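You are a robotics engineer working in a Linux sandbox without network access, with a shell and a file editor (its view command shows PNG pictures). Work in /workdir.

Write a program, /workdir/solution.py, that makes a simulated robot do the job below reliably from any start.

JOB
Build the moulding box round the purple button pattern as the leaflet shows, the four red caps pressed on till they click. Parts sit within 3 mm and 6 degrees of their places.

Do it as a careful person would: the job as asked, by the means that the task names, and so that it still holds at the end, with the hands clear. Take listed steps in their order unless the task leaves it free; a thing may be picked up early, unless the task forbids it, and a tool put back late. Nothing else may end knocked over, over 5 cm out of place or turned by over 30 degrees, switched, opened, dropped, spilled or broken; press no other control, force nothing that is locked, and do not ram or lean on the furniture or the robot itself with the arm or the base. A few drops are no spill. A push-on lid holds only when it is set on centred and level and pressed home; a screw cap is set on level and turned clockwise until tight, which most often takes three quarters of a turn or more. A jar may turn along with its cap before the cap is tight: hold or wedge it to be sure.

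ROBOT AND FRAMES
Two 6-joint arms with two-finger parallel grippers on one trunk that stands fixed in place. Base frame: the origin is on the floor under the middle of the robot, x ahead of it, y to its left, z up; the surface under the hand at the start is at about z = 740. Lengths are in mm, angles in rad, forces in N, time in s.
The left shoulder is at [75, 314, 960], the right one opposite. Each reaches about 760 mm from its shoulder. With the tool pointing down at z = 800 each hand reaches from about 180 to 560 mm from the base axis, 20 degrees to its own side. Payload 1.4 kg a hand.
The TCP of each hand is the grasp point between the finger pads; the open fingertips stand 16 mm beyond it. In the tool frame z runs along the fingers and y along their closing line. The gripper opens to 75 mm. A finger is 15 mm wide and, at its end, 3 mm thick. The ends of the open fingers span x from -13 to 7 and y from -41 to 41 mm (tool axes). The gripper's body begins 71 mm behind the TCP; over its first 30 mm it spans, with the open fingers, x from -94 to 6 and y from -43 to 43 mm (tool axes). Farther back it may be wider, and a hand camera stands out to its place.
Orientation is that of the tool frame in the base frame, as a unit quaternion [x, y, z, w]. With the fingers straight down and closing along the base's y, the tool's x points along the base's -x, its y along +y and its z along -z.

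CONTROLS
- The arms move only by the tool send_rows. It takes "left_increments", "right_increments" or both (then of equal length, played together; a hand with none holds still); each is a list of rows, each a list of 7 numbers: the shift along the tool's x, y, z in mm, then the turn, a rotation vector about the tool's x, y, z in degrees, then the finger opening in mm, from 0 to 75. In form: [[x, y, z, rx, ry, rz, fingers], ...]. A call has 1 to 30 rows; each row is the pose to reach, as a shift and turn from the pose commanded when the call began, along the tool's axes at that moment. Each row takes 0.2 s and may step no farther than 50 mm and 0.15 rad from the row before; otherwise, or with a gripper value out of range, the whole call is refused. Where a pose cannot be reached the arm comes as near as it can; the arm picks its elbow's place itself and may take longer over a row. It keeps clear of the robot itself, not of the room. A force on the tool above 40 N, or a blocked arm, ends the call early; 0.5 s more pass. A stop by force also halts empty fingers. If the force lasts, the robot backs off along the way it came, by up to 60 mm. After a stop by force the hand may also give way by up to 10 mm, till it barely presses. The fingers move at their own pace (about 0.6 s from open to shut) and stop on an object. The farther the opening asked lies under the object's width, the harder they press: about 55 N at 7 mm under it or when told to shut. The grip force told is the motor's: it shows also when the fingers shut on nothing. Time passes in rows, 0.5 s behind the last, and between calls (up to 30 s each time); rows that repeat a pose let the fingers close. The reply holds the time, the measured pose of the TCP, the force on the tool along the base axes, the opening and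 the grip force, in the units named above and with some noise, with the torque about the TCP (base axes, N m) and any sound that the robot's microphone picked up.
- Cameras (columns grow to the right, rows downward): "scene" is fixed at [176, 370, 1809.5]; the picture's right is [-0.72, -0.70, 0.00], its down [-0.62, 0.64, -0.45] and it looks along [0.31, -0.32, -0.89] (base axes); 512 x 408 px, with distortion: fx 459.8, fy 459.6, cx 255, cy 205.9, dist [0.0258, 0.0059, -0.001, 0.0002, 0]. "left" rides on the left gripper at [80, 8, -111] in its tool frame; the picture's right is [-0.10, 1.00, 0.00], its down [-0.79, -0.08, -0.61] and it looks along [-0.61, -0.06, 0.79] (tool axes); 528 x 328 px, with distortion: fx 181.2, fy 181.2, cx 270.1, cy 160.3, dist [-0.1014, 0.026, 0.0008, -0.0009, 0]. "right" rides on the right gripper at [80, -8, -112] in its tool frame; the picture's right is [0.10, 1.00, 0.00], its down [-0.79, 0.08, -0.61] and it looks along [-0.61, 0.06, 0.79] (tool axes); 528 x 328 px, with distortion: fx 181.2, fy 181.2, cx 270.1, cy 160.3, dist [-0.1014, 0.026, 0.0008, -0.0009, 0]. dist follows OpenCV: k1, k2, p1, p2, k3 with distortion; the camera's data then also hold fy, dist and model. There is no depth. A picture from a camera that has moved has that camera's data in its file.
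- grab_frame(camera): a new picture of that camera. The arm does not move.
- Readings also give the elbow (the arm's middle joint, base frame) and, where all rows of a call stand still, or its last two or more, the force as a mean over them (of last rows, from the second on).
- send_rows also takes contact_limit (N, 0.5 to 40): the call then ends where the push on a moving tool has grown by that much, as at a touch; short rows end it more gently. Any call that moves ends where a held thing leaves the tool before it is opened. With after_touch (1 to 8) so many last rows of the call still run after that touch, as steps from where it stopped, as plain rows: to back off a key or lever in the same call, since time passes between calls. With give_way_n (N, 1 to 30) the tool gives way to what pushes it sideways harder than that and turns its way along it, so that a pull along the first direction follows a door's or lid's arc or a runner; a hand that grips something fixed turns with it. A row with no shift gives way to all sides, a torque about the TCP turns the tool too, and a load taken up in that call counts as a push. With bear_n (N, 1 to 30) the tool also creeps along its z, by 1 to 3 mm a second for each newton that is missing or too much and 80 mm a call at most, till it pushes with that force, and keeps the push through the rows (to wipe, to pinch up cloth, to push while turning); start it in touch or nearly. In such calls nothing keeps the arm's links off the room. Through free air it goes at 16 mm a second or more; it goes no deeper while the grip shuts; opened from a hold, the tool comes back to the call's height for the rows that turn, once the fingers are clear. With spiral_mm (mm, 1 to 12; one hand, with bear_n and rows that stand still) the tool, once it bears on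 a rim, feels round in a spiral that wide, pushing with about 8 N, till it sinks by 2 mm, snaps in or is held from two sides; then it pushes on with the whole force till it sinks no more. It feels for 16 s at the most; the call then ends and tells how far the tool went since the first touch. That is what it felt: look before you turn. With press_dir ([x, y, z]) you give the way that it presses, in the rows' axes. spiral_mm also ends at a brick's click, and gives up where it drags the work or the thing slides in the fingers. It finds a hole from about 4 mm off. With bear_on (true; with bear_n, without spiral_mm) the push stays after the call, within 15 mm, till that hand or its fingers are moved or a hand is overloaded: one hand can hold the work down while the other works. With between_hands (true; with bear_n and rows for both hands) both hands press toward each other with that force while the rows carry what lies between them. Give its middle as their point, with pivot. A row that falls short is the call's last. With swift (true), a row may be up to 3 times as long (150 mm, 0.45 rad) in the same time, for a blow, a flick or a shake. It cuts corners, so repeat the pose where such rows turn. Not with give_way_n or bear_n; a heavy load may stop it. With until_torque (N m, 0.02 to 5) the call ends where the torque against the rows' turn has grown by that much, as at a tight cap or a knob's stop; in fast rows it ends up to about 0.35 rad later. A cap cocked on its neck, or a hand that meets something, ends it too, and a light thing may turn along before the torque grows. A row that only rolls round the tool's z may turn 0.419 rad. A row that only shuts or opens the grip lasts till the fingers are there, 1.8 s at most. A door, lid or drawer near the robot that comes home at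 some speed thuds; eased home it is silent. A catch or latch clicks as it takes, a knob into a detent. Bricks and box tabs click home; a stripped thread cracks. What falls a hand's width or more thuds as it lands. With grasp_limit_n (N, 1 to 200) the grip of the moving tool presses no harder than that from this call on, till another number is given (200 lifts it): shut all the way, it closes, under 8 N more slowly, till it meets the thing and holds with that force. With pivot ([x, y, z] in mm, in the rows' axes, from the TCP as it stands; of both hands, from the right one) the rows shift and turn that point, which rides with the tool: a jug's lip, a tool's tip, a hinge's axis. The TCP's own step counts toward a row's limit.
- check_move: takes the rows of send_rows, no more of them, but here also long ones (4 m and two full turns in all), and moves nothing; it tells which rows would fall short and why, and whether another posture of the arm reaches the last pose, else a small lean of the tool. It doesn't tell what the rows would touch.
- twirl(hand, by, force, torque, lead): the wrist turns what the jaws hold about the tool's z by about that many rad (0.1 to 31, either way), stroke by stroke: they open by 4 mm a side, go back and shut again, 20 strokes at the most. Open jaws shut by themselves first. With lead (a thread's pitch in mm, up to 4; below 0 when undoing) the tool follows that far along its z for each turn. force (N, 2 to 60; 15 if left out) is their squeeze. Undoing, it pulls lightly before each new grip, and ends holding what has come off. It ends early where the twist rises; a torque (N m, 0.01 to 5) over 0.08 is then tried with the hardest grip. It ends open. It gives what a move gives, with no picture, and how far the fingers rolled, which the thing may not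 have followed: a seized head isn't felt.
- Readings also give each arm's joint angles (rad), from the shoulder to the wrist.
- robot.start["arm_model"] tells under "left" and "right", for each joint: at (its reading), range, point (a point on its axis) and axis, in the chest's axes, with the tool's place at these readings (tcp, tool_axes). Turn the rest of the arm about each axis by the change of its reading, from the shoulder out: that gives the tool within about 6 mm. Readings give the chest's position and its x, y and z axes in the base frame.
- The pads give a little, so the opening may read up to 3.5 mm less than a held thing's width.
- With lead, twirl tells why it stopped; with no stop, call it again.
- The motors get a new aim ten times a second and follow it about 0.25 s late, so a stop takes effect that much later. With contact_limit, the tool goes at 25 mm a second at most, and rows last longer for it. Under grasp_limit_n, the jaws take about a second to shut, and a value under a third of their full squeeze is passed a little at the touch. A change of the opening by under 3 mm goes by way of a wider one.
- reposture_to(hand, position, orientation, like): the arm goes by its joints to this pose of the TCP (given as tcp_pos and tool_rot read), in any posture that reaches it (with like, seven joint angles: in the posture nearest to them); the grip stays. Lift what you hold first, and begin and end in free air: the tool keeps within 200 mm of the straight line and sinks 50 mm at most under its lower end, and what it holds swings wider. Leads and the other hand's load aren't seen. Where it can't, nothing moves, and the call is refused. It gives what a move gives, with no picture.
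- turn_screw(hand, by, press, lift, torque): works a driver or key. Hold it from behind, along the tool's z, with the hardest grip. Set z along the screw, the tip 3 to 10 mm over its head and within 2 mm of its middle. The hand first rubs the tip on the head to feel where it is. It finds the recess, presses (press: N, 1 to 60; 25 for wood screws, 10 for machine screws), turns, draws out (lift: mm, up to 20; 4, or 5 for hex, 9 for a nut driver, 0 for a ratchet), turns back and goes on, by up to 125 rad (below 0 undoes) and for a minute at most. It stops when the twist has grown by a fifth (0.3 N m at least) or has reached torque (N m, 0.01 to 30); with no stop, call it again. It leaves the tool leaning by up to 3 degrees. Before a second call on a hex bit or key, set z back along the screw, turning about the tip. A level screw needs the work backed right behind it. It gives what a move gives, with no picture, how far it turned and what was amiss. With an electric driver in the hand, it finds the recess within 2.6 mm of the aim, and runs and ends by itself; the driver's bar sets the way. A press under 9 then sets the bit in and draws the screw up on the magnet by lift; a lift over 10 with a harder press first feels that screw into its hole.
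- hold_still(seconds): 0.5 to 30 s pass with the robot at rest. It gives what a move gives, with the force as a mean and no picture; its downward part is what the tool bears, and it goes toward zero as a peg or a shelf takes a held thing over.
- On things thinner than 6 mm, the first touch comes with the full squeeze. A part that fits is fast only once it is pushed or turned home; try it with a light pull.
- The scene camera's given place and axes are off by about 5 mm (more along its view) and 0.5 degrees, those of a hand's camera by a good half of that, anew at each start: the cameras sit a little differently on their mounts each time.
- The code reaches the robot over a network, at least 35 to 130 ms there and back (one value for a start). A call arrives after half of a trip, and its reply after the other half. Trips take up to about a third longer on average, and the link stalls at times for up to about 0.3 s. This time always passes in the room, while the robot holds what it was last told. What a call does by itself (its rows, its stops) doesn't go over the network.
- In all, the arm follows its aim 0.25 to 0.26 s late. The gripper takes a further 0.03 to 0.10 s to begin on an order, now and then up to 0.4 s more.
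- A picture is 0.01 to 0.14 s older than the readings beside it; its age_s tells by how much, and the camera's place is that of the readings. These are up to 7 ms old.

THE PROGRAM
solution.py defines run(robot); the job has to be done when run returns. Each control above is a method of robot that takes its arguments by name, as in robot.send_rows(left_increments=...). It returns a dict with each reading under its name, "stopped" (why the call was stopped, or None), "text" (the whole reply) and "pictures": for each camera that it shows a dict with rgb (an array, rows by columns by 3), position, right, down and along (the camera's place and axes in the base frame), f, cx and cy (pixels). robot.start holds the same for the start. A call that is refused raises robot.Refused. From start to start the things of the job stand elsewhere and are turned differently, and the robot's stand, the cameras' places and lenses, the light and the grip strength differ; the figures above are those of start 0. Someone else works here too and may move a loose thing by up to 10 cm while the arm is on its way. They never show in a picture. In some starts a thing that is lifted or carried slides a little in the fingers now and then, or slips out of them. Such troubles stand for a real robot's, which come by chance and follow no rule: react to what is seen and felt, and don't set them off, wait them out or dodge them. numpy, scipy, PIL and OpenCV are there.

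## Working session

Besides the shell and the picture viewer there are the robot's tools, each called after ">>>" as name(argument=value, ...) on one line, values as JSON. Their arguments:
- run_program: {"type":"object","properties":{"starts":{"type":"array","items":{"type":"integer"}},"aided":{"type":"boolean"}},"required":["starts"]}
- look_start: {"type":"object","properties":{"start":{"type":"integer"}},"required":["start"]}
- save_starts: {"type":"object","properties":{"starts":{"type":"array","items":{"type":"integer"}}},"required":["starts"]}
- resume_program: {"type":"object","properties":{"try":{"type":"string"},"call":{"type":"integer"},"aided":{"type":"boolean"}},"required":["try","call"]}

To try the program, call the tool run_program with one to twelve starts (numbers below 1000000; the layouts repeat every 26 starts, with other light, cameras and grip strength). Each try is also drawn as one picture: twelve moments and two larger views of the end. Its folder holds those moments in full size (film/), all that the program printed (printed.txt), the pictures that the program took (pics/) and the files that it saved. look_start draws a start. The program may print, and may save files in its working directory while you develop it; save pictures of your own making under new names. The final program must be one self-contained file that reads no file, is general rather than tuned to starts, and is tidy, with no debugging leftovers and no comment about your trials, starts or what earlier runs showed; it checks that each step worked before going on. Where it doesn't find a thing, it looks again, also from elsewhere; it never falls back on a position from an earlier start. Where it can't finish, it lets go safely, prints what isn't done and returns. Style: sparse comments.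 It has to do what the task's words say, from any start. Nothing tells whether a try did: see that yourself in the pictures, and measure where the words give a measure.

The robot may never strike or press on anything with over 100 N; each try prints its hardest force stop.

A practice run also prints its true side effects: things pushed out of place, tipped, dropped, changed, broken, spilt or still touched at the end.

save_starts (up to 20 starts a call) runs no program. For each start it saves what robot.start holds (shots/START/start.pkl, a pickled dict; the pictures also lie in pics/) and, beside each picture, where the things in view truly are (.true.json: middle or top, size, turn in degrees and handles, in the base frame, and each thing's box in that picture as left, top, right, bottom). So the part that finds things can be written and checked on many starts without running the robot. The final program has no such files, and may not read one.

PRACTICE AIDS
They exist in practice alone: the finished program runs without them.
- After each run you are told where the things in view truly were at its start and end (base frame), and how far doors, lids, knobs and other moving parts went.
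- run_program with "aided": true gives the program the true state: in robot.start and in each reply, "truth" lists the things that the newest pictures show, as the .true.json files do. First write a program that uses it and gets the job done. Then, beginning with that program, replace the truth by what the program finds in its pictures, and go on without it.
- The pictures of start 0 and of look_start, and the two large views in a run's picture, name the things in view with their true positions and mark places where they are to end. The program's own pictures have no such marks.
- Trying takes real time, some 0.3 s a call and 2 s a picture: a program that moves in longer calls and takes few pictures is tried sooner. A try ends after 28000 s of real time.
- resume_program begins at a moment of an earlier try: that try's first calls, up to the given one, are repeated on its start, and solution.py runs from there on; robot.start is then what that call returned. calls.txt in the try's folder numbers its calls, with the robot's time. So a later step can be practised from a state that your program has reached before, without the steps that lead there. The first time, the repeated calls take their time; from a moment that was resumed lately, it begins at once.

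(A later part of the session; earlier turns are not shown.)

```bash
cd /workdir; cat src/4_vision.py src/5_bench.py
```

```text
# ---------------------------------------------------------------- pictures

CHROMA_TESTS = {
    "red": lambda warm, tint: (tint > 0.5) & (warm > 1.1),
    "green": lambda warm, tint: (tint < -0.45) & (warm < 0.75),
    "yellow": lambda warm, tint: (warm - 3 * tint > 1.6) & (warm > 0.75) & (tint < 0.05),
    "blue": lambda warm, tint: (warm < -0.12) & (tint < 0.25) & (tint > -0.4),
    "purple": lambda warm, tint: (tint > 0.3) & (warm < 0.5),
    "grey": lambda warm, tint: (np.abs(warm - 0.06) < 0.25) & (np.abs(tint) < 0.2),
    "board": lambda warm, tint: (np.abs(warm - 0.7) < 0.3) & (np.abs(tint) < 0.2),
}
WIDE, NARROW = (12, 10, 8, 6, 5), (5, 4, 3, 2.5, 2)
RNG = np.random.default_rng(0)


def features(rgb):
    """Log brightness and two chroma channels."""
    rgb = np.asarray(rgb, np.float32)
    r, g, b = rgb[..., 0], rgb[..., 1], rgb[..., 2]
    total = r + g + b + 36
    return np.stack([np.log(total), 6 * (r - g) / total, 6 * (b - (r + g) / 2) / total], -1)


def sample(image, uv):
    grid = np.asarray(uv, np.float32).reshape(len(uv), -1, 2)
    values = cv2.remap(image, grid, None, cv2.INTER_LINEAR, borderMode=cv2.BORDER_REPLICATE)
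    return values.reshape(uv.shape[:-1] + image.shape[2:])


class Picture:
    """One camera frame. Its pose has x to the right, y down and z along the view."""

    def __init__(self, data, balance=(1, 1, 1)):
        self.raw = np.asarray(data["rgb"], np.float32)
        self.rebalance(balance)
        self.size = np.array(self.raw.shape[1::-1])
        self.focal = np.array([data["f"], data.get("fy", data["f"])], float)
        self.centre = np.array([data["cx"], data["cy"]], float)
        self.dist = np.array(data.get("dist", np.zeros(5)), float)
        axes = Rotation.from_matrix(np.array([data["right"], data["down"], data["along"]]).T).as_matrix()
        self.read = frame(data["position"], axes)
        self.pose, self.robot = self.read.copy(), []

    def rebalance(self, balance):
        self.rgb = self.raw * np.float32(balance)
        self.features = features(self.rgb)
        chroma = cv2.GaussianBlur(self.features, (0, 0), 0.6)[..., 1:]
        self.warm, self.tint = chroma @ np.float32([0.53, -0.85]), chroma @ np.float32([0.85, 0.53])

    def coloured(self, colour):
        """1 where the picture has that colour, else 0."""
        return np.float32(CHROMA_TESTS[colour](self.warm, self.tint))

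    def grid(self, step):
        u, v = (np.arange(0, n, step) + (step - 1) / 2 for n in self.size)
        return np.stack(np.meshgrid(u, v), -1)

    def stuff(self, bodies, step=4):
        """What the model shows at each pixel; -1 for nothing."""
        uv = self.grid(step)
        _, body, stuff, _ = cast(self.pose[:3, 3], self.rays(uv.reshape(-1, 2)), bodies)
        coarse = np.where(body < 0, -1, stuff).reshape(uv.shape[:2])
        return coarse.repeat(step, 0).repeat(step, 1)[:self.size[1], :self.size[0]]

    def bend(self, xy):
        k1, k2, p1, p2, k3 = self.dist
        x, y = xy[..., 0], xy[..., 1]
        r2 = x * x + y * y
        radial = 1 + r2 * (k1 + r2 * (k2 + r2 * k3))
        return np.stack([x * radial + 2 * p1 * x * y + p2 * (r2 + 2 * x * x),
                         y * radial + 2 * p2 * x * y + p1 * (r2 + 2 * y * y)], -1)

    def pixels(self, points):
        local = apply(inverse(self.pose), points)
        xy = np.clip(local[..., :2] / np.maximum(local[..., 2:], 1.0), -3, 3)
        return np.where(local[..., 2:] > 15, self.bend(xy) * self.focal + self.centre, -1e4)

    def slopes(self, points):
        """Change of each point's pixel with its position."""
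        return np.stack([self.pixels(points + 0.05 * a) - self.pixels(points - 0.05 * a) for a in np.eye(3)], -1) * 10

    def rays(self, uv):
        goal = np.clip((np.asarray(uv, float) - self.centre) / self.focal, -1.8, 1.8)
        xy = goal.copy()
        for _ in range(9):
            xy += (goal - self.bend(xy)) * 0.9
        return unit(np.concatenate([xy, np.ones_like(xy[..., :1])], -1)) @ self.pose[:3, :3].T

    def inside(self, uv, margin=3):
        return ((uv > margin) & (uv < self.size - 1 - margin)).all(-1)

    def on_level(self, uv, z):
        rays, eye = self.rays(uv), self.pose[:3, 3]
        return eye + rays * ((z - eye[2]) / np.minimum(rays[..., 2], -1e-3))[..., None]


def cast(eye, rays, bodies):
    """Distance, body, stuff and normal of each ray's first hit; body -1 where there is none."""
    n = len(rays)
    depth, body, stuff, normal = np.full(n, np.inf), np.full(n, -1), np.zeros(n, int), np.tile(Z, (n, 1))
    for i, b in enumerate(bodies):
        R = b.pose[:3, :3]
        d, which, facing = b.shape.cast((eye - b.pose[:3, 3]) @ R, rays @ R)
        hit = d < depth
        depth[hit], body[hit], stuff[hit], normal[hit] = d[hit], i, b.shape.stuffs[which[hit]], facing[hit] @ R.T
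    return depth, body, stuff, normal


class Edges:
    """Points on the model's visible edges, with the colour step that the picture should show there."""

    def __init__(self, picture, bodies, spacing=3.0):
        eye = picture.pose[:3, 3]
        ends, body, solid, pitch = [], [], [], []
        for i, b in enumerate(bodies):
            if b.marked:
                lines, owner = b.shape.outline(apply(inverse(b.pose), eye))
                ends.append(apply(b.pose, lines))
                body.append(np.full(len(lines), i))
                solid.append(owner)
                pitch.append(np.clip(b.shape.radii[owner] / 50, 0.6, 2.5) * spacing)
        ends, body, solid, pitch = (np.concatenate(a) for a in (ends, body, solid, pitch))
        line, share = self.spread(picture, ends, pitch)
        points = ends[line, 0] + (ends[line, 1] - ends[line, 0]) * share[:, None]
        uv = picture.pixels(points)
        keep = picture.inside(uv)
        keep[keep] = cast(eye, unit(points[keep] - eye), bodies)[0] > np.linalg.norm(points[keep] - eye, axis=1) - 0.6
        line, self.points, self.uv = line[keep], points[keep], uv[keep]
        self.body, self.solid = body[line], solid[line]
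        self.slopes = picture.slopes(self.points)
        self.tangent = unit(np.einsum("nij,nj->ni", self.slopes, ends[line, 1] - ends[line, 0]))
        self.normal = self.tangent[:, ::-1] * [1, -1]
        self.describe(picture, bodies)

    @staticmethod
    def spread(picture, ends, pitch):
        """Shares along the lines that lie about evenly spaced in the picture."""
        cuts = np.ceil(np.linalg.norm(ends[:, 1] - ends[:, 0], axis=1) / 25).astype(int)
        line = np.repeat(np.arange(len(ends)), cuts)
        start = (np.arange(len(line)) - np.repeat(np.cumsum(cuts) - cuts, cuts)) / cuts[line]
        a, b = (picture.pixels(ends[line, 0] + (ends[line, 1] - ends[line, 0]) * s[:, None])
                for s in (start, start + 1 / cuts[line]))
        shown = picture.inside(a, -60) & picture.inside(b, -60)
        length = np.where(shown, np.linalg.norm(b - a, axis=1) / pitch[line], 0)
        total = np.cumsum(length)
        marks = np.arange(0.5, total[-1], 1.0) if len(total) else np.zeros(0)
        piece = np.searchsorted(total, marks)
        return line[piece], start[piece] + (1 - (total[piece] - marks) / length[piece]) / cuts[line[piece]]

    def describe(self, picture, bodies):
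        probes = self.uv[:, None] + self.normal[:, None] * np.array([-0.5, 0.5, -1.8, 1.8])[:, None]
        _, body, stuff, normal = cast(picture.pose[:3, 3], picture.rays(probes.reshape(-1, 2)), bodies)
        shade = np.where(stuff == STUFF.index("paper"), 1, 0.58 + 0.42 * np.clip(normal[:, 2], -0.4, 1))
        look = features(PALETTE[stuff] * shade[:, None]).reshape(-1, 4, 3)
        body, stuff = body.reshape(-1, 4), stuff.reshape(-1, 4)
        self.step = look[:, 1] - look[:, 0]
        self.contrast = np.linalg.norm(self.step, axis=1)
        plain = np.linalg.norm(look[:, 2:] - look[:, :2], axis=2).max(1) < 0.5 * self.contrast
        on_hand = (stuff[:, :2] == STUFF.index("finger")).all(1)
        self.select(plain & (self.contrast > 0.25) & (body[:, :2] >= 0).all(1) & ~on_hand)

    def select(self, keep):
        for name, value in list(vars(self).items()):
            setattr(self, name, value[keep])

    def motion(self, about):
        """Change of each pixel as the point is nudged about a centre: n x 2 x 6."""
        arm = self.points - about
        return np.concatenate([self.slopes, np.cross(arm[:, None], self.slopes)], -1)

    def find(self, picture, reach):
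        """Offsets along the normals to the picture's edges, and whether there is one."""
        s = np.arange(-reach - 2.5, reach + 2.6, 0.5)
        line = self.uv[:, None] + self.normal[:, None] * s[:, None]
        rgb = sum(sample(picture.rgb, line + t * self.tangent[:, None]) for t in (-0.7, 0, 0.7)) / 3
        look = features(rgb)
        rise = (look[:, 4:] - look[:, :-4]) @ (self.step / self.contrast[:, None] ** 2)[:, :, None]
        rise = rise[:, 3:-3, 0]
        score = np.minimum(rise, 0.6 + 0.1 * rise) * np.exp(-0.5 * (s[5:-5] / (1.2 * reach)) ** 2)
        rows, k = np.arange(len(rgb)), score.argmax(1)
        found = rise[rows, k] > 0.22
        window = rgb[rows[:, None], k[:, None] + np.arange(11)]
        change = window[:, 8:10].mean(1) - window[:, 1:3].mean(1)
        change -= 0.5 * change.mean(1, keepdims=True)
        slope = np.einsum("nkc,nc->nk", window[:, 2:] - window[:, :-2], unit(change))
        slope = np.maximum(slope - 0.35 * slope[:, 2:7].max(1, keepdims=True), 0) + 1e-9
        bloom = 0.35 * np.clip(look[rows, k + 9, 0] - look[rows, k + 1, 0], -1.6, 1.6)
        return s[k + 5] + slope @ np.arange(-2, 2.1, 0.5) / slope.sum(1) + bloom, found


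def search(picture, edges, about, spread, blurs, hidden, tries=400):
    """The nudge of the edges, within the given covariance, that lays them best on the picture."""
    some = RNG.permutation(len(edges.uv))[:320]
    arm, normal = (edges.points[some] - about).astype(np.float32), edges.normal[some].astype(np.float32)
    step = (edges.step[some] / edges.contrast[some, None] ** 2).astype(np.float32)
    root, view = np.linalg.cholesky(spread + 1e-12 * np.eye(6)), picture.pose[:3, :3]
    draws = RNG.normal(size=(3 * tries, 6))
    draws[0] = 0
    for blur in blurs:
        image = cv2.GaussianBlur(picture.features, (0, 0), blur * 0.7)
        image[hidden] = np.nan
        nudges = draws @ root.T
        R = (view.T @ Rotation.from_rotvec(nudges[:, 3:]).as_matrix()).astype(np.float32)
        t = ((about + nudges[:, :3] - picture.pose[:3, 3]) @ view).astype(np.float32)
        local = arm @ R.transpose(0, 2, 1) + t[:, None]
        uv = picture.bend(local[..., :2] / np.maximum(local[..., 2:], 10)) * np.float32(picture.focal)
        uv += np.float32(picture.centre)
        rise = ((sample(image, uv + normal * blur) - sample(image, uv - normal * blur)) * step).sum(-1)
        rise = np.where(picture.inside(uv, 1) & np.isfinite(rise), np.clip(rise, -0.2, 0.7), 0.12)
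        score = rise.mean(1) - 0.002 * (draws ** 2).sum(1)
        elite = draws[np.argsort(-score)[:tries // 20]]
        jitter = np.cov(elite.T) * 0.5 + 0.002 * np.eye(6)
        parents = elite[(RNG.random(tries) ** 2 * len(elite)).astype(int)]
        draws = np.vstack([elite[:5], parents + RNG.multivariate_normal(np.zeros(6), jitter, tries)])
    return root @ elite[0]


def robust_step(design, offsets, found, information, pull, scale, noise=0.8):
    """Robust least squares with a prior that pulls the step toward pull."""
    step = np.zeros(design.shape[1])
    for width in (2 * scale, 1.4 * scale, scale, scale):
        weight = found / (1 + ((offsets - design @ step) / width) ** 2) ** 2 / noise ** 2
        total = design.T @ (design * weight[:, None]) + information
        step = np.linalg.solve(total, design.T @ (weight * offsets) + information @ pull)
    return step, total, offsets - design @ step


class Fit:
    """The motion that lays bodies' edges on pictures. Each view is (picture, moving bodies, still bodies)."""

    def __init__(self, views, about, spread, reaches=(3, 2), searches=()):
        self.about, self.nudge, self.spread = about, np.zeros(6), spread
        self.quality, self.count = 0.0, 0
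        for k, blurs in enumerate(searches):
            picture = views[-1][0]
            edges = self.edges(*views[-1], 4)
            if len(edges.uv) >= 12:
                hidden = cv2.dilate(np.uint8(picture.stuff(picture.robot) >= 0), np.ones((7, 7))) > 0
                self.advance(search(picture, edges, about + self.nudge[:3], spread / 8 ** k, blurs, hidden))
        for reach in reaches:
            rows = [self.rows(view, reach) for view in views]
            design, offsets, found = (np.concatenate(column) for column in zip(*rows))
            if len(offsets) < 8:
                return
            step, total, rest = robust_step(design, offsets, found, np.linalg.inv(spread), -self.nudge, 0.4 * reach)
            self.advance(step)
            self.spread, self.count = np.linalg.inv(total), len(offsets)
            self.quality = float(np.mean(found & (np.abs(rest) < 1)))

    @property
    def motion(self):
        return pivoted(self.about, self.nudge)

    def advance(self, step):
        self.nudge = np.r_[self.nudge[:3] + step[:3], rotvec(rotation(step[3:]) @ rotation(self.nudge[3:]))]

    def edges(self, picture, moving, still, spacing):
        return Edges(picture, [body.moved(self.motion) for body in moving] + still, spacing)

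    def rows(self, view, reach):
        edges = self.edges(*view, 3 if len(view[1]) > 1 else 2)
        if not len(edges.uv):
            return np.zeros((0, 6)), np.zeros(0), np.zeros(0, bool)
        design = np.einsum("ni,nij->nj", edges.normal, edges.motion(self.about + self.nudge[:3]))
        return design, *edges.find(view[0], reach)


class Patch:
    """The piece of a picture round a place, as evidence for or against a part's silhouette there."""

    CELLS = 72

    def __init__(self, picture, kind, place, others):
        self.picture, self.kind = picture, kind
        eye, middle = picture.pose[:3, 3], picture.pixels(place)
        half = min(np.linalg.norm(picture.slopes(place), 2) * (1.3 * kind.radius + 14), 260)
        self.corner, self.step = middle - half, 2 * half / self.CELLS
        uv = self.corner + self.step * np.stack(np.meshgrid(*[np.arange(self.CELLS)] * 2), -1)
        rays = picture.rays(uv.reshape(-1, 2))
        depth, body, stuff, _ = cast(eye, rays, others + picture.robot)
        height = eye[2] + rays[:, 2] * np.minimum(depth, 1e4)
        hidden = (depth < norm(place - eye)) & (height > max(place[2] - kind.middle[2] + 2, 2))
        stuff = np.where(body < 0, -1, stuff).reshape(uv.shape[:2])
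        vote = 2 * sample(picture.coloured(kind.colour), uv) - 1
        alike = [kind.colour, "paper"] + (["post", "steel", "plate", "finger", "table"] if kind.colour == "grey" else [])
        doubtful = cv2.dilate(np.uint8(np.isin(stuff, [STUFF.index(s) for s in alike])), np.ones((3, 3))) > 0
        vote[doubtful] = np.minimum(vote[doubtful], 0)
        table = stuff == STUFF.index("table")
        if kind.colour == "grey" and table.any():
            light = sample(picture.features, uv)[..., 0]
            vote[table] += np.clip((np.median(light[table]) - light[table] - 0.08) * 4, -0.3, 0.3)
        vote[(hidden.reshape(vote.shape) & (vote < 0)) | ~picture.inside(uv, 0)] = 0
        self.vote = np.float32(vote)

    def silhouettes(self, poses):
        outlines = [np.int32(16 * np.clip((self.picture.pixels(placed(poses, s.corners)) - self.corner) / self.step,
                                          -500, 500)) for s in self.kind.shape.solids if s.marked]
        for hulls in zip(*outlines):
            canvas = np.zeros(self.vote.shape, np.uint8)
            for hull in hulls:
                cv2.fillConvexPoly(canvas, cv2.convexHull(hull), 1, cv2.LINE_8, 4)
            yield canvas

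    def scores(self, poses):
        return np.array([np.vdot(self.vote, canvas) for canvas in self.silhouettes(poses)])

    def tally(self, pose):
        """Shares of the silhouette that speak for the part and against it."""
        votes = self.vote[next(self.silhouettes(pose[None])) > 0]
        return np.array([np.maximum(votes, 0).sum(), np.maximum(-votes, 0).sum()]) / max(len(votes), 1)


# ---------------------------------------------------------------- the bench

class Part:
    def __init__(self, kind, pose=None):
        self.kind, self.pose, self.seat = kind, pose, None

    @property
    def middle(self):
        return apply(self.pose, self.kind.middle)

    def body(self, marked=False):
        return Body(self.kind.shape, self.pose, marked)


def varied(kind, pose, nudges):
    """The pose nudged about the part's middle in several ways."""
    motions = np.tile(np.eye(4), (len(nudges), 1, 1))
    middle = apply(pose, kind.middle)
    motions[:, :3, :3] = Rotation.from_rotvec(nudges[:, 3:]).as_matrix()
    motions[:, :3, 3] = middle + nudges[:, :3] - motions[:, :3, :3] @ middle
    return motions @ pose


def dropped(kind, poses, ground):
    poses = poses.copy()
    poses[..., 2, 3] += ground.lift(placed(poses, kind.points))
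    return poses


def settled(kind, pose, ground):
    """The pose in which the part comes to rest if it may tip but not slide."""
    a = np.arange(16) * math.pi / 8
    tips = np.vstack([np.zeros(6), np.c_[np.zeros((16, 3)), np.cos(a), np.sin(a), 0 * a]])
    for degrees in (5, 2, 0.7):
        for _ in range(9):
            options = dropped(kind, varied(kind, pose, tips * math.radians(degrees)), ground)
            best = np.argmin(options[:, 2, :3] @ kind.middle + options[:, 2, 3] + 0.01 * tips.any(1))
            pose = options[best]
            if best == 0:
                break
    up = pose[:3, np.abs(pose[2, :3]).argmax()]
    if angle(up, Z * up[2]) < 1.3:
        pose = dropped(kind, varied(kind, pose, np.r_[0, 0, 0, rotvec(swing(up, Z * up[2]))][None])[0], ground)
    return pose


def find_base(picture):
    """A rough frame of the base in the robot's, from the colours of the plate, the racked walls and the board."""
    light, board = picture.features[..., 0], picture.coloured("board")
    blue = np.clip((np.median(picture.warm) - picture.warm - 0.25) * 3, 0, 1)
    white = np.clip((light - cv2.GaussianBlur(light, (0, 0), 25)) * 4, -1, 1)
    around = [(x, y, 0) for x in range(-180, 120, 30) for y in range(-350, 351, 50) if abs(x) > 100 or abs(y) > 110]
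    clues = [(blue, 3.0, [(x, RACK_Y + y, 38) for x in sum(RACKS.values(), ()) for y in range(-40, 41, 16)]),
             (white, 1.0, [(x, y, PLATE) for x in range(-75, 76, 25) for y in range(-90, 91, 30)]),
             (-white, 0.7, [(x, y, 55) for x, y in POSTS]), (board, 1.0, around)]
    places = np.array(list(itertools.product(range(360, 760, 10), range(-300, 301, 10), [BENCH_LEVEL])))
    images = [cv2.GaussianBlur(image, (0, 0), 2) for image, _, _ in clues]
    options = []
    for degrees in range(-24, 25, 6):
        score = np.full(len(places), -abs(degrees) / 200)
        for image, (_, weight, points) in zip(images, clues):
            uv = picture.pixels(places[:, None] + np.array(points) @ turn(Z, degrees).T)
            score += weight * (sample(image, uv) * picture.inside(uv)).mean(1)
        options.append((score.max(), degrees, score.argmax()))
    _, degrees, best = max(options)
    return frame(places[best], turn(Z, degrees))


class Bench:
    """What is known of the things on the bench."""

    def __init__(self):
        counts = {"pattern": 1, "cone": 2, "cap": 4, "bridge": 1, "pin": 1}
        self.parts = [Part(KINDS[name]) for name, count in counts.items() for _ in range(count)]
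        self.parts += [Part(KINDS[name], frame((x, RACK_Y, 0), turn(Z, 90))) for name in RACKS for x in RACKS[name]]
        self.fixture = Ground([Body(BOARD), Body(BASE)])

    def standing(self, *skip):
        return [part for part in self.parts if part.pose is not None and part not in skip]

    def bodies(self, *skip):
        return [Body(BOARD), Body(BASE)] + [part.body() for part in self.standing(*skip)]

    def ground(self, *skip):
        return Ground([part.body() for part in self.standing(*skip)], self.fixture)

    def register(self, picture, spread, base_only=False):
        """Fit the picture's camera to the board and the base."""
        bodies = self.bodies()
        bodies[0].marked, bodies[1].marked = not base_only, True
        doubt = 180 * math.sqrt(spread[3:, 3:].trace() + spread[:3, :3].trace() / max(picture.pose[2, 3], 150) ** 2)
        doubt *= picture.focal[0] / 180
        searches = (WIDE, NARROW) if doubt > 6 else (NARROW,) if doubt > 2.5 else ()
        return Fit([(picture, bodies, picture.robot)], picture.pose[:3, 3], spread, (4, 3, 2)[not searches:], searches)

    def white_balance(self, picture, before):
        """Gains that give the board its known colour, if enough of it shows."""
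        uv = picture.grid(16).reshape(-1, 2)
        _, body, stuff, _ = cast(picture.pose[:3, 3], picture.rays(uv), self.bodies() + picture.robot)
        seen = sample(picture.raw, uv)[(body >= 0) & (stuff == STUFF.index("board"))]
        seen = seen[(seen.max(1) < 250) & (seen.min(1) > 25)]
        if len(seen) < 25:
            return before
        gains = np.array(COLOURS["board"]) / np.median(seen / seen.sum(1, keepdims=True), axis=0)
        return gains / gains.mean()

    def patches(self, part, place, pictures):
        others = self.bodies(part)
        return [Patch(p, part.kind, place, others) for p in pictures if p.inside(p.pixels(place), -10)]

    def shows(self, picture, part):
        """Shares of the part's silhouette in which the picture has its colour, and has not."""
        return sum((patch.tally(part.pose) for patch in self.patches(part, part.middle, [picture])), np.zeros(2))

    def blobs(self, picture, kind):
        """Pixels in the middle of spots of a part's colour that nothing known accounts for."""
        bodies = self.bodies() + picture.robot
        mask = np.uint8(picture.coloured(kind.colour))
        if kind.colour == "grey":
            stuff, light = picture.stuff(bodies), picture.features[..., 0]
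            dark = np.uint8(light < cv2.medianBlur(np.uint8(light * 36), 51) / 36 - 0.12)
            board, table = (cv2.erode(np.uint8(stuff == STUFF.index(s)), np.ones((7, 7))) for s in ("board", "table"))
            mask = cv2.morphologyEx(mask & (board | table & dark), cv2.MORPH_OPEN, np.ones((3, 3)))
        _, labels, stats, _ = cv2.connectedComponentsWithStats(mask)
        for label in 1 + np.argsort(-stats[1:, 4])[:40]:
            uv = RNG.permutation(np.argwhere(labels == label))[:50, ::-1].astype(float)
            eye, rays = picture.pose[:3, 3], picture.rays(uv)
            depth, body, stuff, _ = cast(eye, rays, bodies)
            new = (body >= 0) & ~np.isin(stuff, [STUFF.index(s) for s in (kind.colour, "paper", "finger")])
            if new.mean() > 0.3:
                behind = np.median(eye + rays[new] * depth[new, None], axis=0)
                area = stats[label, 4] * new.mean() / np.linalg.norm(picture.slopes(behind), 2) ** 2
                if area > 0.2 * kind.radius ** 2 and behind[0] < 300 and abs(behind[1]) < 600:
                    yield uv[new].mean(0), min(max(behind[2], 0), PLATE)

    def guess(self, part, picture, uv, level, pictures):
        """The resting pose near a spot that best matches the silhouettes in all pictures."""
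        kind, ground = part.kind, self.ground(part)
        options = []
        for rest in kind.rests:
            height = -((kind.points - kind.middle) @ rest[2]).min()
            place = picture.on_level(uv, level + height)
            patches = self.patches(part, place, pictures)
            spins = [0] if kind.round and abs(rest[2, 2]) > 0.9 else range(0, 360 if kind.round else 180, 15)
            poses = np.array([frame(place, turn(Z, a) @ rest) @ frame(-kind.middle) for a in spins])
            for rounds in range(7):
                poses = dropped(kind, poses, ground)
                poses = poses[np.argsort(-sum(patch.scores(poses) for patch in patches))[:3]]
                if rounds in (2, 4):
                    poses = np.array([settled(kind, pose, ground) for pose in poses])
                sigma = np.array([1, 1, 0, 0, 0, 0.7 / kind.radius]) * kind.radius / 3 * 0.6 ** rounds
                poses = np.vstack([varied(kind, pose, np.vstack([np.zeros(6), RNG.normal(size=(14, 6)) * sigma]))
                                   for pose in poses])
            pose = settled(kind, poses[0], ground)
            tallies = np.array([patch.tally(pose) for patch in patches])
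            score = sum(patch.scores(pose[None])[0] for patch in patches) * (1.08 if rest[2, 2] > 0.9 else 1)
            if tallies[:, 0].max() > 0.2 and tallies[:, 0].sum() > 2.5 * tallies[:, 1].sum():
                options.append((score, len(options), pose))
        return max(options)[2] if options else None

    def discover(self, pictures):
        """Look in these pictures for the parts whose places aren't known."""
        for picture, kind in itertools.product(pictures, KINDS.values()):
            missing = [part for part in self.parts if part.kind is kind and part.pose is None]
            for uv, level in self.blobs(picture, kind) if missing else ():
                pose = self.guess(missing[0], picture, uv, level, pictures)
                if pose is not None:
                    part = missing.pop(0)
                    part.pose = pose
                    note('found', kind.name, part.middle, angle(pose[:3, 2], Z))  #dbg
                    if not missing:
                        break

    def measure(self, part, pictures, spread, searches=()):
        """Fit the part's edges; its pose is taken over if they agree."""
        views = [(p, [part.body(True)], self.bodies(part) + p.robot) for p in pictures]
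        fit = Fit(views, part.middle, spread, (4, 3, 2), searches)
        if fit.quality > 0.5:
            part.pose = fit.motion @ part.pose
        return fit

    def locate(self, part, pictures, doubt=5.0):
        """Measure a part that lies within some millimetres of where it is thought to. False if it doesn't show there."""
        before = part.pose
        fit = self.measure(part, pictures, spread_of((doubt, doubt, 0.6), (2, 2, 2 * doubt)), (WIDE, NARROW)[doubt < 3:])
        note('locate', part.kind.name, fit.quality, fit.count, deg(fit.nudge))  #dbg
        rest = settled(part.kind, part.pose, self.ground(part))
        if fit.quality > 0.5 and angle(rest[:3, 2], part.pose[:3, 2]) < 5 and abs(rest[2, 3] - part.pose[2, 3]) < 3:
            part.pose, level = rest, np.abs(rest[2, :3]).max() > 0.9999
            fit = self.measure(part, pictures, spread_of((2, 2, 0.15 if level else 0.6), (0.3, 0.3, 3) if level else 2))
            note('  again', fit.quality, fit.count, deg(fit.nudge), part.middle, angle(part.pose[:3, 2], Z))  #dbg
        if fit.quality < 0.6:
            part.pose = before
        return fit.quality >= 0.6

    def review(self, pictures):
        """Check the loose parts against new pictures, and look in them for those that have been moved."""
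        unseen = []
        for part in self.standing():
            if part.seat is None:
                pro, con = max((self.shows(picture, part) for picture in pictures), key=sum)
                if con > 0.4 and con > 2 * pro:
                    note('gone', part.kind.name, part.middle, pro, con)  #dbg
                    part.pose = None
                elif pro < 0.15:
                    unseen.append(part)
        self.discover(pictures)
```

```bash
cd /workdir; cat src/6_arm.py src/7_cell.py
```

```text
# ---------------------------------------------------------------- the arms

FLEX = np.array([0, 1.1, 1.1, 7, 7, 7]) / 1000
GIVE = 1 / np.array([80, 80, 80, 10, 10, 10]) + FLEX
LINK = Shape([box((-50, 50), (-55, 55), (-45, 300), "finger", marked=False)])
WRIST = Shape([box((-110, 10), (-50, 50), (-290, -170), "finger", marked=False)] + HAND_CAMERA)


class Calibration:
    """Kalman filter for where an arm's camera truly is at given joint readings."""

    def __init__(self, kin, stand, lens):
        self.kin, self.stand, self.lens = kin, stand, lens
        self.offset, self.sag, self.local = np.zeros(6), FLEX.copy(), np.zeros(6)
        self.play = np.array([-3, -2, -0.5, -1, -2, -1]) / 1000
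        self.drift = spread_of(0.5, 0.1).diagonal()
        joints = np.r_[[10, 15, 20, 45, 25, 40], FLEX * 300, [0.8] * 6] / 1000
        self.spread = np.diag(np.r_[spread_of(10, 0.8).diagonal(), spread_of(3, 0.3).diagonal(), joints ** 2, self.drift])
        self.seen_at = np.zeros(6)

    @property
    def usual(self):
        """The joints' errors under a usual load."""
        return self.offset + self.sag * [0, 7.5, 4.2, 0.4, 0, 0]

    def memory(self, q):
        return math.exp(-norm(q - self.seen_at) ** 2 / 0.3 ** 2)

    def angles(self, q, way):
        return q + self.offset + self.sag * self.kin.loads(q) + self.play * way

    def camera(self, q, way):
        return nudged(self.stand @ self.kin.pose(self.angles(q, way)) @ self.lens, self.local * self.memory(q))

    def expect(self, q, way):
        """The camera's pose with its covariance, as the prior for a new picture."""
        keep = self.memory(q)
        self.local, self.seen_at = self.local * keep, q
        self.spread[-6:] *= keep
        self.spread[:, -6:] *= keep
        self.spread[-6:, -6:] += np.diag(self.drift) * (1.04 - keep ** 2)
        pose = self.camera(q, way)
        T, points, axes = self.kin.chain(self.angles(q, way))
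        T, points, axes = self.stand @ T, apply(self.stand, points), axes @ self.stand[:3, :3].T
        J = np.vstack([np.cross(axes, pose[:3, 3] - points).T, axes.T])
        rigid = [np.block([[np.eye(3), skew(at - pose[:3, 3])], [np.zeros((3, 3)), np.eye(3)]])
                 for at in (points[0], T[:3, 3])]
        self.design = np.hstack([rigid[0], rigid[1] @ twice(T[:3, :3]), J, J * self.kin.loads(q), J * way, np.eye(6)])
        return pose, self.design @ self.spread @ self.design.T

    def update(self, nudge, spread):
        prior = self.design @ self.spread @ self.design.T
        gain = np.linalg.solve(prior, self.design @ self.spread).T
        self.spread -= gain @ (prior - spread) @ gain.T
        stand, lens, offset, sag, play, local = (gain @ nudge).reshape(6, 6)
        self.stand = pivoted(apply(self.stand, self.kin.base), stand) @ self.stand
        self.lens = pivoted(np.zeros(3), lens) @ self.lens
        self.offset, self.sag = self.offset + offset, self.sag + sag
        self.play, self.local = self.play + play, self.local + local


class Trouble(Exception):
    pass


class Dropped(Exception):
    pass


class Arm:
    """One arm, moved joint by joint with its friction allowed for. Poses are true ones, in the base's frame."""

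    def __init__(self, robot, side):
        self.robot, self.side, self.reply = robot, side, robot.start
        self.kin = Kinematics(robot.start["arm_model"][side], robot.start["chest position"])
        self.q = self.kin.joints_of(robot.start, side)
        self.command, self.synced, self.way = self.q.copy(), False, np.zeros(6)
        self.lags = np.array([[-7, -34, -17, -21, -17, -15], [7, 26, 11, 21, 17, 15]]) / 1000
        self.kicks = np.array([[-10, -38, -20, -36, -27, -21], [10, 32, 15, 36, 27, 21]]) / 1000
        self.width = 75.0
        self.read_mount = inverse(self.kin.pose(self.q)) @ Picture(robot.start["pictures"][side]).read
        self.mount, self.mount_spread = self.read_mount.copy(), spread_of(3, 0.3)
        self.calibration = Calibration(self.kin, np.eye(4), self.read_mount.copy())
        self.balance = np.ones(3)
        self.held, self.in_hand, self.held_width = None, None, 0.0

    @property
    def opening(self):
        return self.reply[self.side + "_width"]

    def tool(self, q=None):
        return self.calibration.camera(self.q if q is None else q, self.way) @ inverse(self.mount)

    def rough_joints(self, poses, least_bend=0.0):
        c = self.calibration
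        return self.kin.solve(inverse(c.stand) @ poses @ self.mount @ inverse(c.lens), least_bend) - c.usual

    def joints(self, pose):
        """The readings at which the tool has this pose, or comes nearest to it."""
        q, c = self.rough_joints(pose, 0.2), self.calibration
        for _ in range(2):
            error = gap(self.tool(q), c.stand @ self.kin.pose(q + c.usual) @ c.lens @ inverse(self.mount))
            q = self.rough_joints(nudged(pose, -error), 0.2)
        return np.clip(q, self.kin.low + 0.05, self.kin.high - 0.05)

    def bodies(self, links=False):
        """The hand as its own camera sees it, or the whole arm."""
        tool = self.tool()
        bodies = [Body(hand_shape(round(2 * self.opening)), tool)]
        if self.held:
            bodies.append(Body(self.held.kind.shape, tool @ self.in_hand))
        if links:
            joints = apply(self.calibration.stand, self.kin.chain(self.q)[1])
            bodies += [Body(LINK, frame(a, swing(Z, b - a))) for a, b in zip(joints[1:3], joints[2:4])]
            bodies.append(Body(WRIST, tool))
        return bodies

    def points(self, width=None):
        points = hand_points(round(max(self.opening, self.width) if width is None else width))[0]
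        return np.vstack([points, apply(self.in_hand, self.held.kind.points)]) if self.held else points

    def lag(self, way):
        return self.lags.mean(0) + way * (self.lags[1] - self.lags[0]) / 2

    def take(self, reply):
        before, self.reply, self.q = self.q, reply, self.kin.joints_of(reply, self.side)
        self.way = np.clip(self.way + (self.q - before) / 0.003, -1, 1)

    def repose(self, q):
        """Go to a posture by its absolute pose, which also makes the commanded pose known."""
        T = self.kin.pose(q)
        try:
            self.take(self.robot.reposture_to(hand=self.side, position=T[:3, 3].tolist(), like=np.insert(q, 2, 0).tolist(),
                                              orientation=Rotation.from_matrix(T[:3, :3]).as_quat().tolist()))
        except self.robot.Refused:
            return
        self.command, self.synced = (self.q.copy(), False) if self.reply["stopped"] else (q, True)

    def send(self, commands, width=None, gently=False):
        """Play joint commands as rows. False if the robot cut them short."""
        self.width = self.width if width is None else float(np.clip(width, 0, 75))
        rows, done = [], True
        for a, b in zip([self.command, *commands], commands):
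            step = gap(self.kin.pose(b), self.kin.pose(a))
            count = max(math.ceil(max(norm(step[:3]) / 44, norm(step[3:]) / 0.13)), 1)
            rows += list(np.linspace(a, b, count + 1)[1:])
        while rows and done:
            start, batch, rows = inverse(self.kin.pose(self.command)), rows[:30], rows[30:]
            steps = [start @ self.kin.pose(q) for q in batch]
            increments = [[*T[:3, 3].tolist(), *np.degrees(rotvec(T[:3, :3])).tolist(), self.width] for T in steps]
            self.take(self.robot.send_rows(**{self.side + "_increments": increments}, **({"give_way_n": 30} if gently else {})))
            done = not self.reply["stopped"] and "out of reach" not in self.reply["text"]
            self.command, self.synced = (batch[-1], self.synced) if done else (self.q.copy(), False)
        if self.held and not done:
            self.send([self.command])
        if self.held and self.opening < max(self.held_width - 6, 1.2):
            raise Dropped
        return done

    def follow(self, path, width=None, gently=False, rest=False):
        """Move along joint angles, each command leading by the friction of the way that its joint goes."""
        at, way, run, commands = self.q.copy(), np.zeros(6), np.zeros(6), []
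        for q in path:
            step = q - at
            moving = (np.abs(step) > 0.003) | (step * way > 0)
            run = np.where(step * way > 0, run, 0) + np.abs(step) * moving
            at, way = np.where(moving, q, at), np.where(moving, np.sign(step), way)
            commands.append(at + self.lag(way))
        done = self.send(commands + commands[-1:] + [at + self.lag(0)] * rest, width, gently)
        self.way = np.where(way != 0, way, self.way)
        if done and not rest:
            self.learn(way * (run > 0.015), 0.25)
        return done

    def rest(self, width=None):
        """Take the drive out of the joints, so that nothing springs when the fingers open or shut."""
        self.send([self.q + self.lag(0)], gently=True)
        if width is not None:
            self.send([self.command], width)

    def kick(self, change):
        """Move joints by a few milliradians with short pulses past their friction."""
        q, wanted = self.q, np.abs(change) > 0.0008
        row, gain = (change > 0).astype(int), np.array([0.9, 0.8, 0.8, 0.55, 0.45, 0.5])
        pulse = np.where(wanted, q + self.kicks[row, range(6)] + change / gain, q + self.lag(0))
        lead = [np.r_[pulse[:3], (q + self.lag(0))[3:]]] * int(wanted[:3].any())
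        self.send(lead + [pulse, q + change + self.lag(0)], gently=True)
        short = np.clip((change - (self.q - q)) / gain, -0.006, 0.006)
        self.kicks[row, range(6)] += 0.4 * short * (wanted & (np.abs(change) < 0.012))
        note('kick', change * 1000, (self.q - q) * 1000)  #dbg

    def slopes(self, point):
        """How a point on the tool shifts, and the tool turns, with each joint."""
        stand = self.calibration.stand
        _, points, axes = self.kin.chain(self.calibration.angles(self.q, self.way))
        axes = axes @ stand[:3, :3].T
        return np.vstack([np.cross(axes, apply(self.tool(), point) - apply(stand, points)).T, axes.T])

    def errors(self, goal, point, tolerance, above=None):
        """How far the tool is from a pose in shares of the tolerance, and how each joint changes that.

        With above, the tool is to wait that much higher, where the shoulder alone can bring it to the pose.
        """
        J, error = self.slopes(point), gap(goal @ frame(point), self.tool() @ frame(point))
        scale = np.diag(1 / tolerance)
        if above is not None:
            arc = J[:, 1] / J[2, 1]
            error, scale = error + arc * above, scale @ (np.eye(6) - np.outer(arc - np.eye(6)[2], np.eye(6)[2]))
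        return scale @ error, scale @ J

    def settle(self, goal, point, tolerance, above=None, tries=8):
        """Bring the tool within the tolerance of a pose, with the wrist alone where that will do."""
        for _ in range(tries):
            error, J = self.errors(goal, point, tolerance, above)
            note('settle', error * tolerance * [1, 1, 1, 57, 57, 57])  #dbg
            if np.abs(error).max() < 1:
                return True
            for joints in ([3, 4, 5], [2, 3, 4, 5], [1, 3, 4, 5], [0, 3, 4, 5], [1, 2, 3, 4, 5], range(6)):
                change, some = np.zeros(6), J[:, joints]
                change[joints] = np.linalg.solve(some.T @ some + np.eye(len(joints)) / 0.06 ** 2, some.T @ error)
                if np.abs(error - J @ change).max() < 0.7:
                    break
            if np.abs(change).max() > 0.022:
                self.follow([self.q + change * share for share in (0.6, 1)], gently=True, rest=True)
            else:
                self.kick(change)
        return False

    def plunge(self, point, depth):
        """Let a point on the tool down by the shoulder alone, so that the other joints keep their aim."""
        step = np.eye(6)[1] * -depth / self.slopes(point)[2, 1]
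        self.follow([self.q + step * share for share in (0.3, 0.55, 0.8, 1)], gently=True)

    def lower(self, goal, beyond=0.0, pace=4.0):
        """Go straight down to a pose, and aim some millimetres beyond it."""
        heights = np.arange(-beyond, self.tool()[2, 3] - goal[2, 3] - pace / 2, pace)[::-1]
        self.follow([self.joints(shifted(goal, h * Z)) for h in heights if h > -beyond] +
                    [self.joints(shifted(goal, -beyond * Z))], gently=True)

    def press(self, point, forces):
        """Push down at a point on the tool with these forces in turn, and ease off. True if something clicks."""
        q, give = self.q, GIVE * (self.slopes(point)[2] / -1000)
        push = [q + self.lag(np.sign(give) * np.minimum(np.abs(give) * force / 0.02, 1)) + give * force for force in forces]
        self.send(push + push[-1:])
        note('press', forces[-1], (self.q - q) * 1000, self.reply[self.side + '_contact_force'])  #dbg
        return "click" in self.reply["text"]

    def learn(self, way, gain):
        for j in np.flatnonzero(way):
            row = int(way[j] > 0)
            self.lags[row, j] += gain * np.clip(self.command[j] - self.q[j] - self.lags[row, j], -0.012, 0.012)

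    def column(self, pose, rise):
        """Joint angles from a pose straight up, in growing steps."""
        count = math.ceil(math.sqrt(rise / 1.6))
        return [self.joints(shifted(pose, rise * (k / count) ** 1.6 * Z)) for k in range(1, count + 1)]

    def travel(self, goal, ground, width=None):
        """Go straight up, across at a height that clears everything, and straight down."""
        ends, points = (self.tool(), goal), self.points()
        if width is not None:
            points = np.vstack([points, self.points(width)])
        floors = [apply(T, points)[:, 2].min() for T in ends]
        sweep = np.linalg.norm(apply(ends[0], points) - apply(ends[1], points), axis=1).max()
        options = []
        for level in np.arange(min(floors), max(*floors, 220) + 13, 12):
            rises = [max(level - floor, 0) for floor in floors]
            a, b = (self.joints(shifted(T, rise * Z)) for T, rise in zip(ends, rises))
            across = np.linspace(a, b, 2 + int(sweep / 20))
            room = ground.clearance(placed(np.array([self.tool(q) for q in across]), points)).min()
            options.append((-room + level / 100, rises, a, b))
            if room >= min(4 + sweep / 4, 22):
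                options = options[-1:]
                break
        _, rises, a, b = min(options, key=lambda option: option[0])
        count = math.ceil(max(sweep / 32, np.abs(b - a).max() / 0.08, 1))
        across = [a + (b - a) * (1 - math.cos(math.pi * k / count)) / 2 for k in range(1, count + 1)]
        down = self.column(goal, rises[1])[::-1][1:] + [self.joints(goal)]
        up = self.column(ends[0], rises[0])
        if not self.synced and min(floors[0] + rises[0], 150) > 130:
            self.follow(up or [self.q])
            self.repose(a)
            up = []
        return self.follow(up + across + down, width)

    def shoot(self):
        picture = Picture(self.robot.grab_frame(camera=self.side)["pictures"][self.side], self.balance)
        self.q = self.kin.refine(self.q, picture.read @ inverse(self.read_mount))
        return picture

    def fit_fingers(self, picture, bodies):
        """Refine where the camera sits on the hand from the fingers' outline."""
        tool = self.tool()
        R, doubtful = twice(tool[:3, :3]), self.mount_spread[0, 0] > 1
        fingers, picture.robot = Body(picture.robot[0].shape, tool, True), []
        fit = Fit([(picture, [fingers], bodies)], tool[:3, 3], R @ self.mount_spread @ R.T, (4, 3, 2),
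                  (NARROW,) * int(doubtful))
        if fit.quality > 0.6 and fit.count > 40:
            self.mount, self.mount_spread = inverse(fit.motion @ tool) @ picture.pose, R.T @ fit.spread @ R
        picture.robot = self.bodies()


# ---------------------------------------------------------------- looking round

class Cell:
    """The robot at its bench."""

    SURVEY = {"left": [(-20, 40), (30, 245), (-150, 130), (-120, 310)],
              "right": [(-20, -40), (70, -290), (-150, -120), (-130, -330)]}

    def __init__(self, robot):
        self.robot, self.bench = robot, Bench()
        self.arms = [Arm(robot, side) for side in SIDES]
        self.scene_pose, self.scene_balance = None, np.ones(3)

    def other(self, arm):
        return self.arms[arm is self.arms[0]]

    def home(self, arm):
        """A posture beside the bench, out of the other arm's and the scene camera's way."""
        sign = 1 if arm.side == "left" else -1
        return arm.kin.solve(frame((215, sign * 520, 975), tool_down(sign * 35)))

    def park(self, arm):
        if norm(arm.q - self.home(arm)) > 0.15:
            arm.travel(arm.tool(self.home(arm)), self.bench.ground())

    def move(self, arm, pose, width=None):
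        self.park(self.other(arm))
        return arm.travel(pose, self.bench.ground(), width)

    def overview(self):
        """A picture from the scene camera, fitted to the bench."""
        picture = Picture(self.robot.grab_frame(camera="scene")["pictures"]["scene"], self.scene_balance)
        if self.scene_pose is not None:
            picture.pose = self.scene_pose
            picture.robot = [body for arm in self.arms for body in arm.bodies(True)]
        return picture

    def orient(self):
        """Find the base in the scene camera's picture, else in the hands'."""
        for arm in self.arms:
            arm.follow(np.linspace(arm.q, self.home(arm), 10)[1:])
            arm.repose(self.home(arm))
        scene = self.overview()
        for picture in itertools.chain([scene], map(self.glance, self.arms)):
            picture.pose = inverse(find_base(picture)) @ picture.read
            swivel = np.r_[np.cross(Z, picture.pose[:3, 3]), Z] * 0.05
            spread = spread_of((10, 10, 6), 0.5 if picture is scene else 4) + np.outer(swivel, swivel)
            fit = self.bench.register(picture, spread)
            if fit.quality > 0.45:
                picture.pose = inverse(fit.motion) @ picture.pose
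                break
        else:
            raise Trouble("the base was not found")
        stand = picture.pose @ inverse(picture.read)
        for arm in self.arms:
            arm.calibration.stand = stand.copy()
        self.scene_pose = scene.pose = stand @ scene.read
        self.scene_balance = self.bench.white_balance(scene, self.scene_balance)

    def glance(self, arm):
        """A hand camera's picture of the bench from high up, before anything is known."""
        sign = 1 if arm.side == "left" else -1
        arm.follow(np.linspace(arm.q, arm.kin.solve(frame((400, sign * 190, 1030), tool_down(-sign * 15, 30))), 16)[1:])
        return arm.shoot()

    def look(self, arm, base_only=False, touching=False):
        """A picture from the hand, fitted to the bench. With the hand free it also improves the arm's calibration."""
        picture = arm.shoot()
        picture.pose, spread = arm.calibration.expect(arm.q, arm.way)
        picture.robot = arm.bodies()
        fit = self.bench.register(picture, spread + touching * spread_of(1.2, 0.5), base_only)
        picture.fitted = fit.quality > 0.55 and fit.count > 30
        if picture.fitted:
            correction = inverse(fit.motion)
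            if not touching:
                arm.calibration.update(gap(correction @ picture.pose, picture.pose), fit.spread)
            picture.pose, picture.robot = correction @ picture.pose, [body.moved(correction) for body in picture.robot]
            arm.balance = self.bench.white_balance(picture, arm.balance)
            picture.rebalance(arm.balance)
        picture.tool = picture.pose @ inverse(arm.mount)
        note('look', arm.side, 'q', fit.quality, fit.count, deg(fit.nudge), 'sd', deg(np.sqrt(fit.spread.diagonal()))); keep(picture, arm, self.bench)  #dbg
        return picture

    def vantage(self, arm, target, distance, *skip):
        """A pose from which the hand's camera sees the target past the fingers."""
        ground, shoulder = self.bench.ground(), apply(arm.calibration.stand, arm.kin.base)
        choices = np.array(list(itertools.product(range(-60, 61, 20), range(-10, 51, 10), (1, 1.25, 1.6))))
        sight = unit([-0.33, 0, 0.94])
        poses = np.array([frame(target, tool_down(heading(target - shoulder) + off, lean))
                          @ frame(-arm.mount[:3, 3] - sight * distance * far) for off, lean, far in choices])
        slack = arm.kin.slack(arm.rough_joints(poses))
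        points = placed(poses, arm.points())
        room = ground.clearance(points).min(1)
        cost = np.abs(choices - [0, 10, 1]) @ [0.01, 0.02, 2] + np.maximum(0.3 - slack, 0) * 10 + (24 - room) / 4
        cost += 100 * ((slack < 0.12) | (room < 12) | (apply(inverse(arm.calibration.stand), points)[..., 0].min(1) < 120))
        eyes = (poses @ arm.mount)[:, :3, 3]
        line = target + (eyes - target)[:, None] * np.linspace(0.05, 0.6, 40)[:, None]
        cost += 5 * (self.bench.ground(*skip).clearance(line).min(1) < 2)
        return poses[cost.argmin()] if cost.min() < 100 else None

    def survey(self):
        """Calibrate both arms and find the loose parts."""
        pictures = []
        for arm in self.arms:
            for target, width in zip(self.SURVEY[arm.side], (75, 40, 8, 24)):
                pose = self.vantage(arm, np.array([*target, 10.0]), 300)
                if pose is not None:
                    self.move(arm, pose, width)
                    picture = self.look(arm)
                    if picture.fitted:
                        arm.fit_fingers(picture, self.bench.bodies())
                        pictures.append(picture)
        self.park(self.arms[1])
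        self.bench.discover(pictures + [self.overview()])
        return pictures
```

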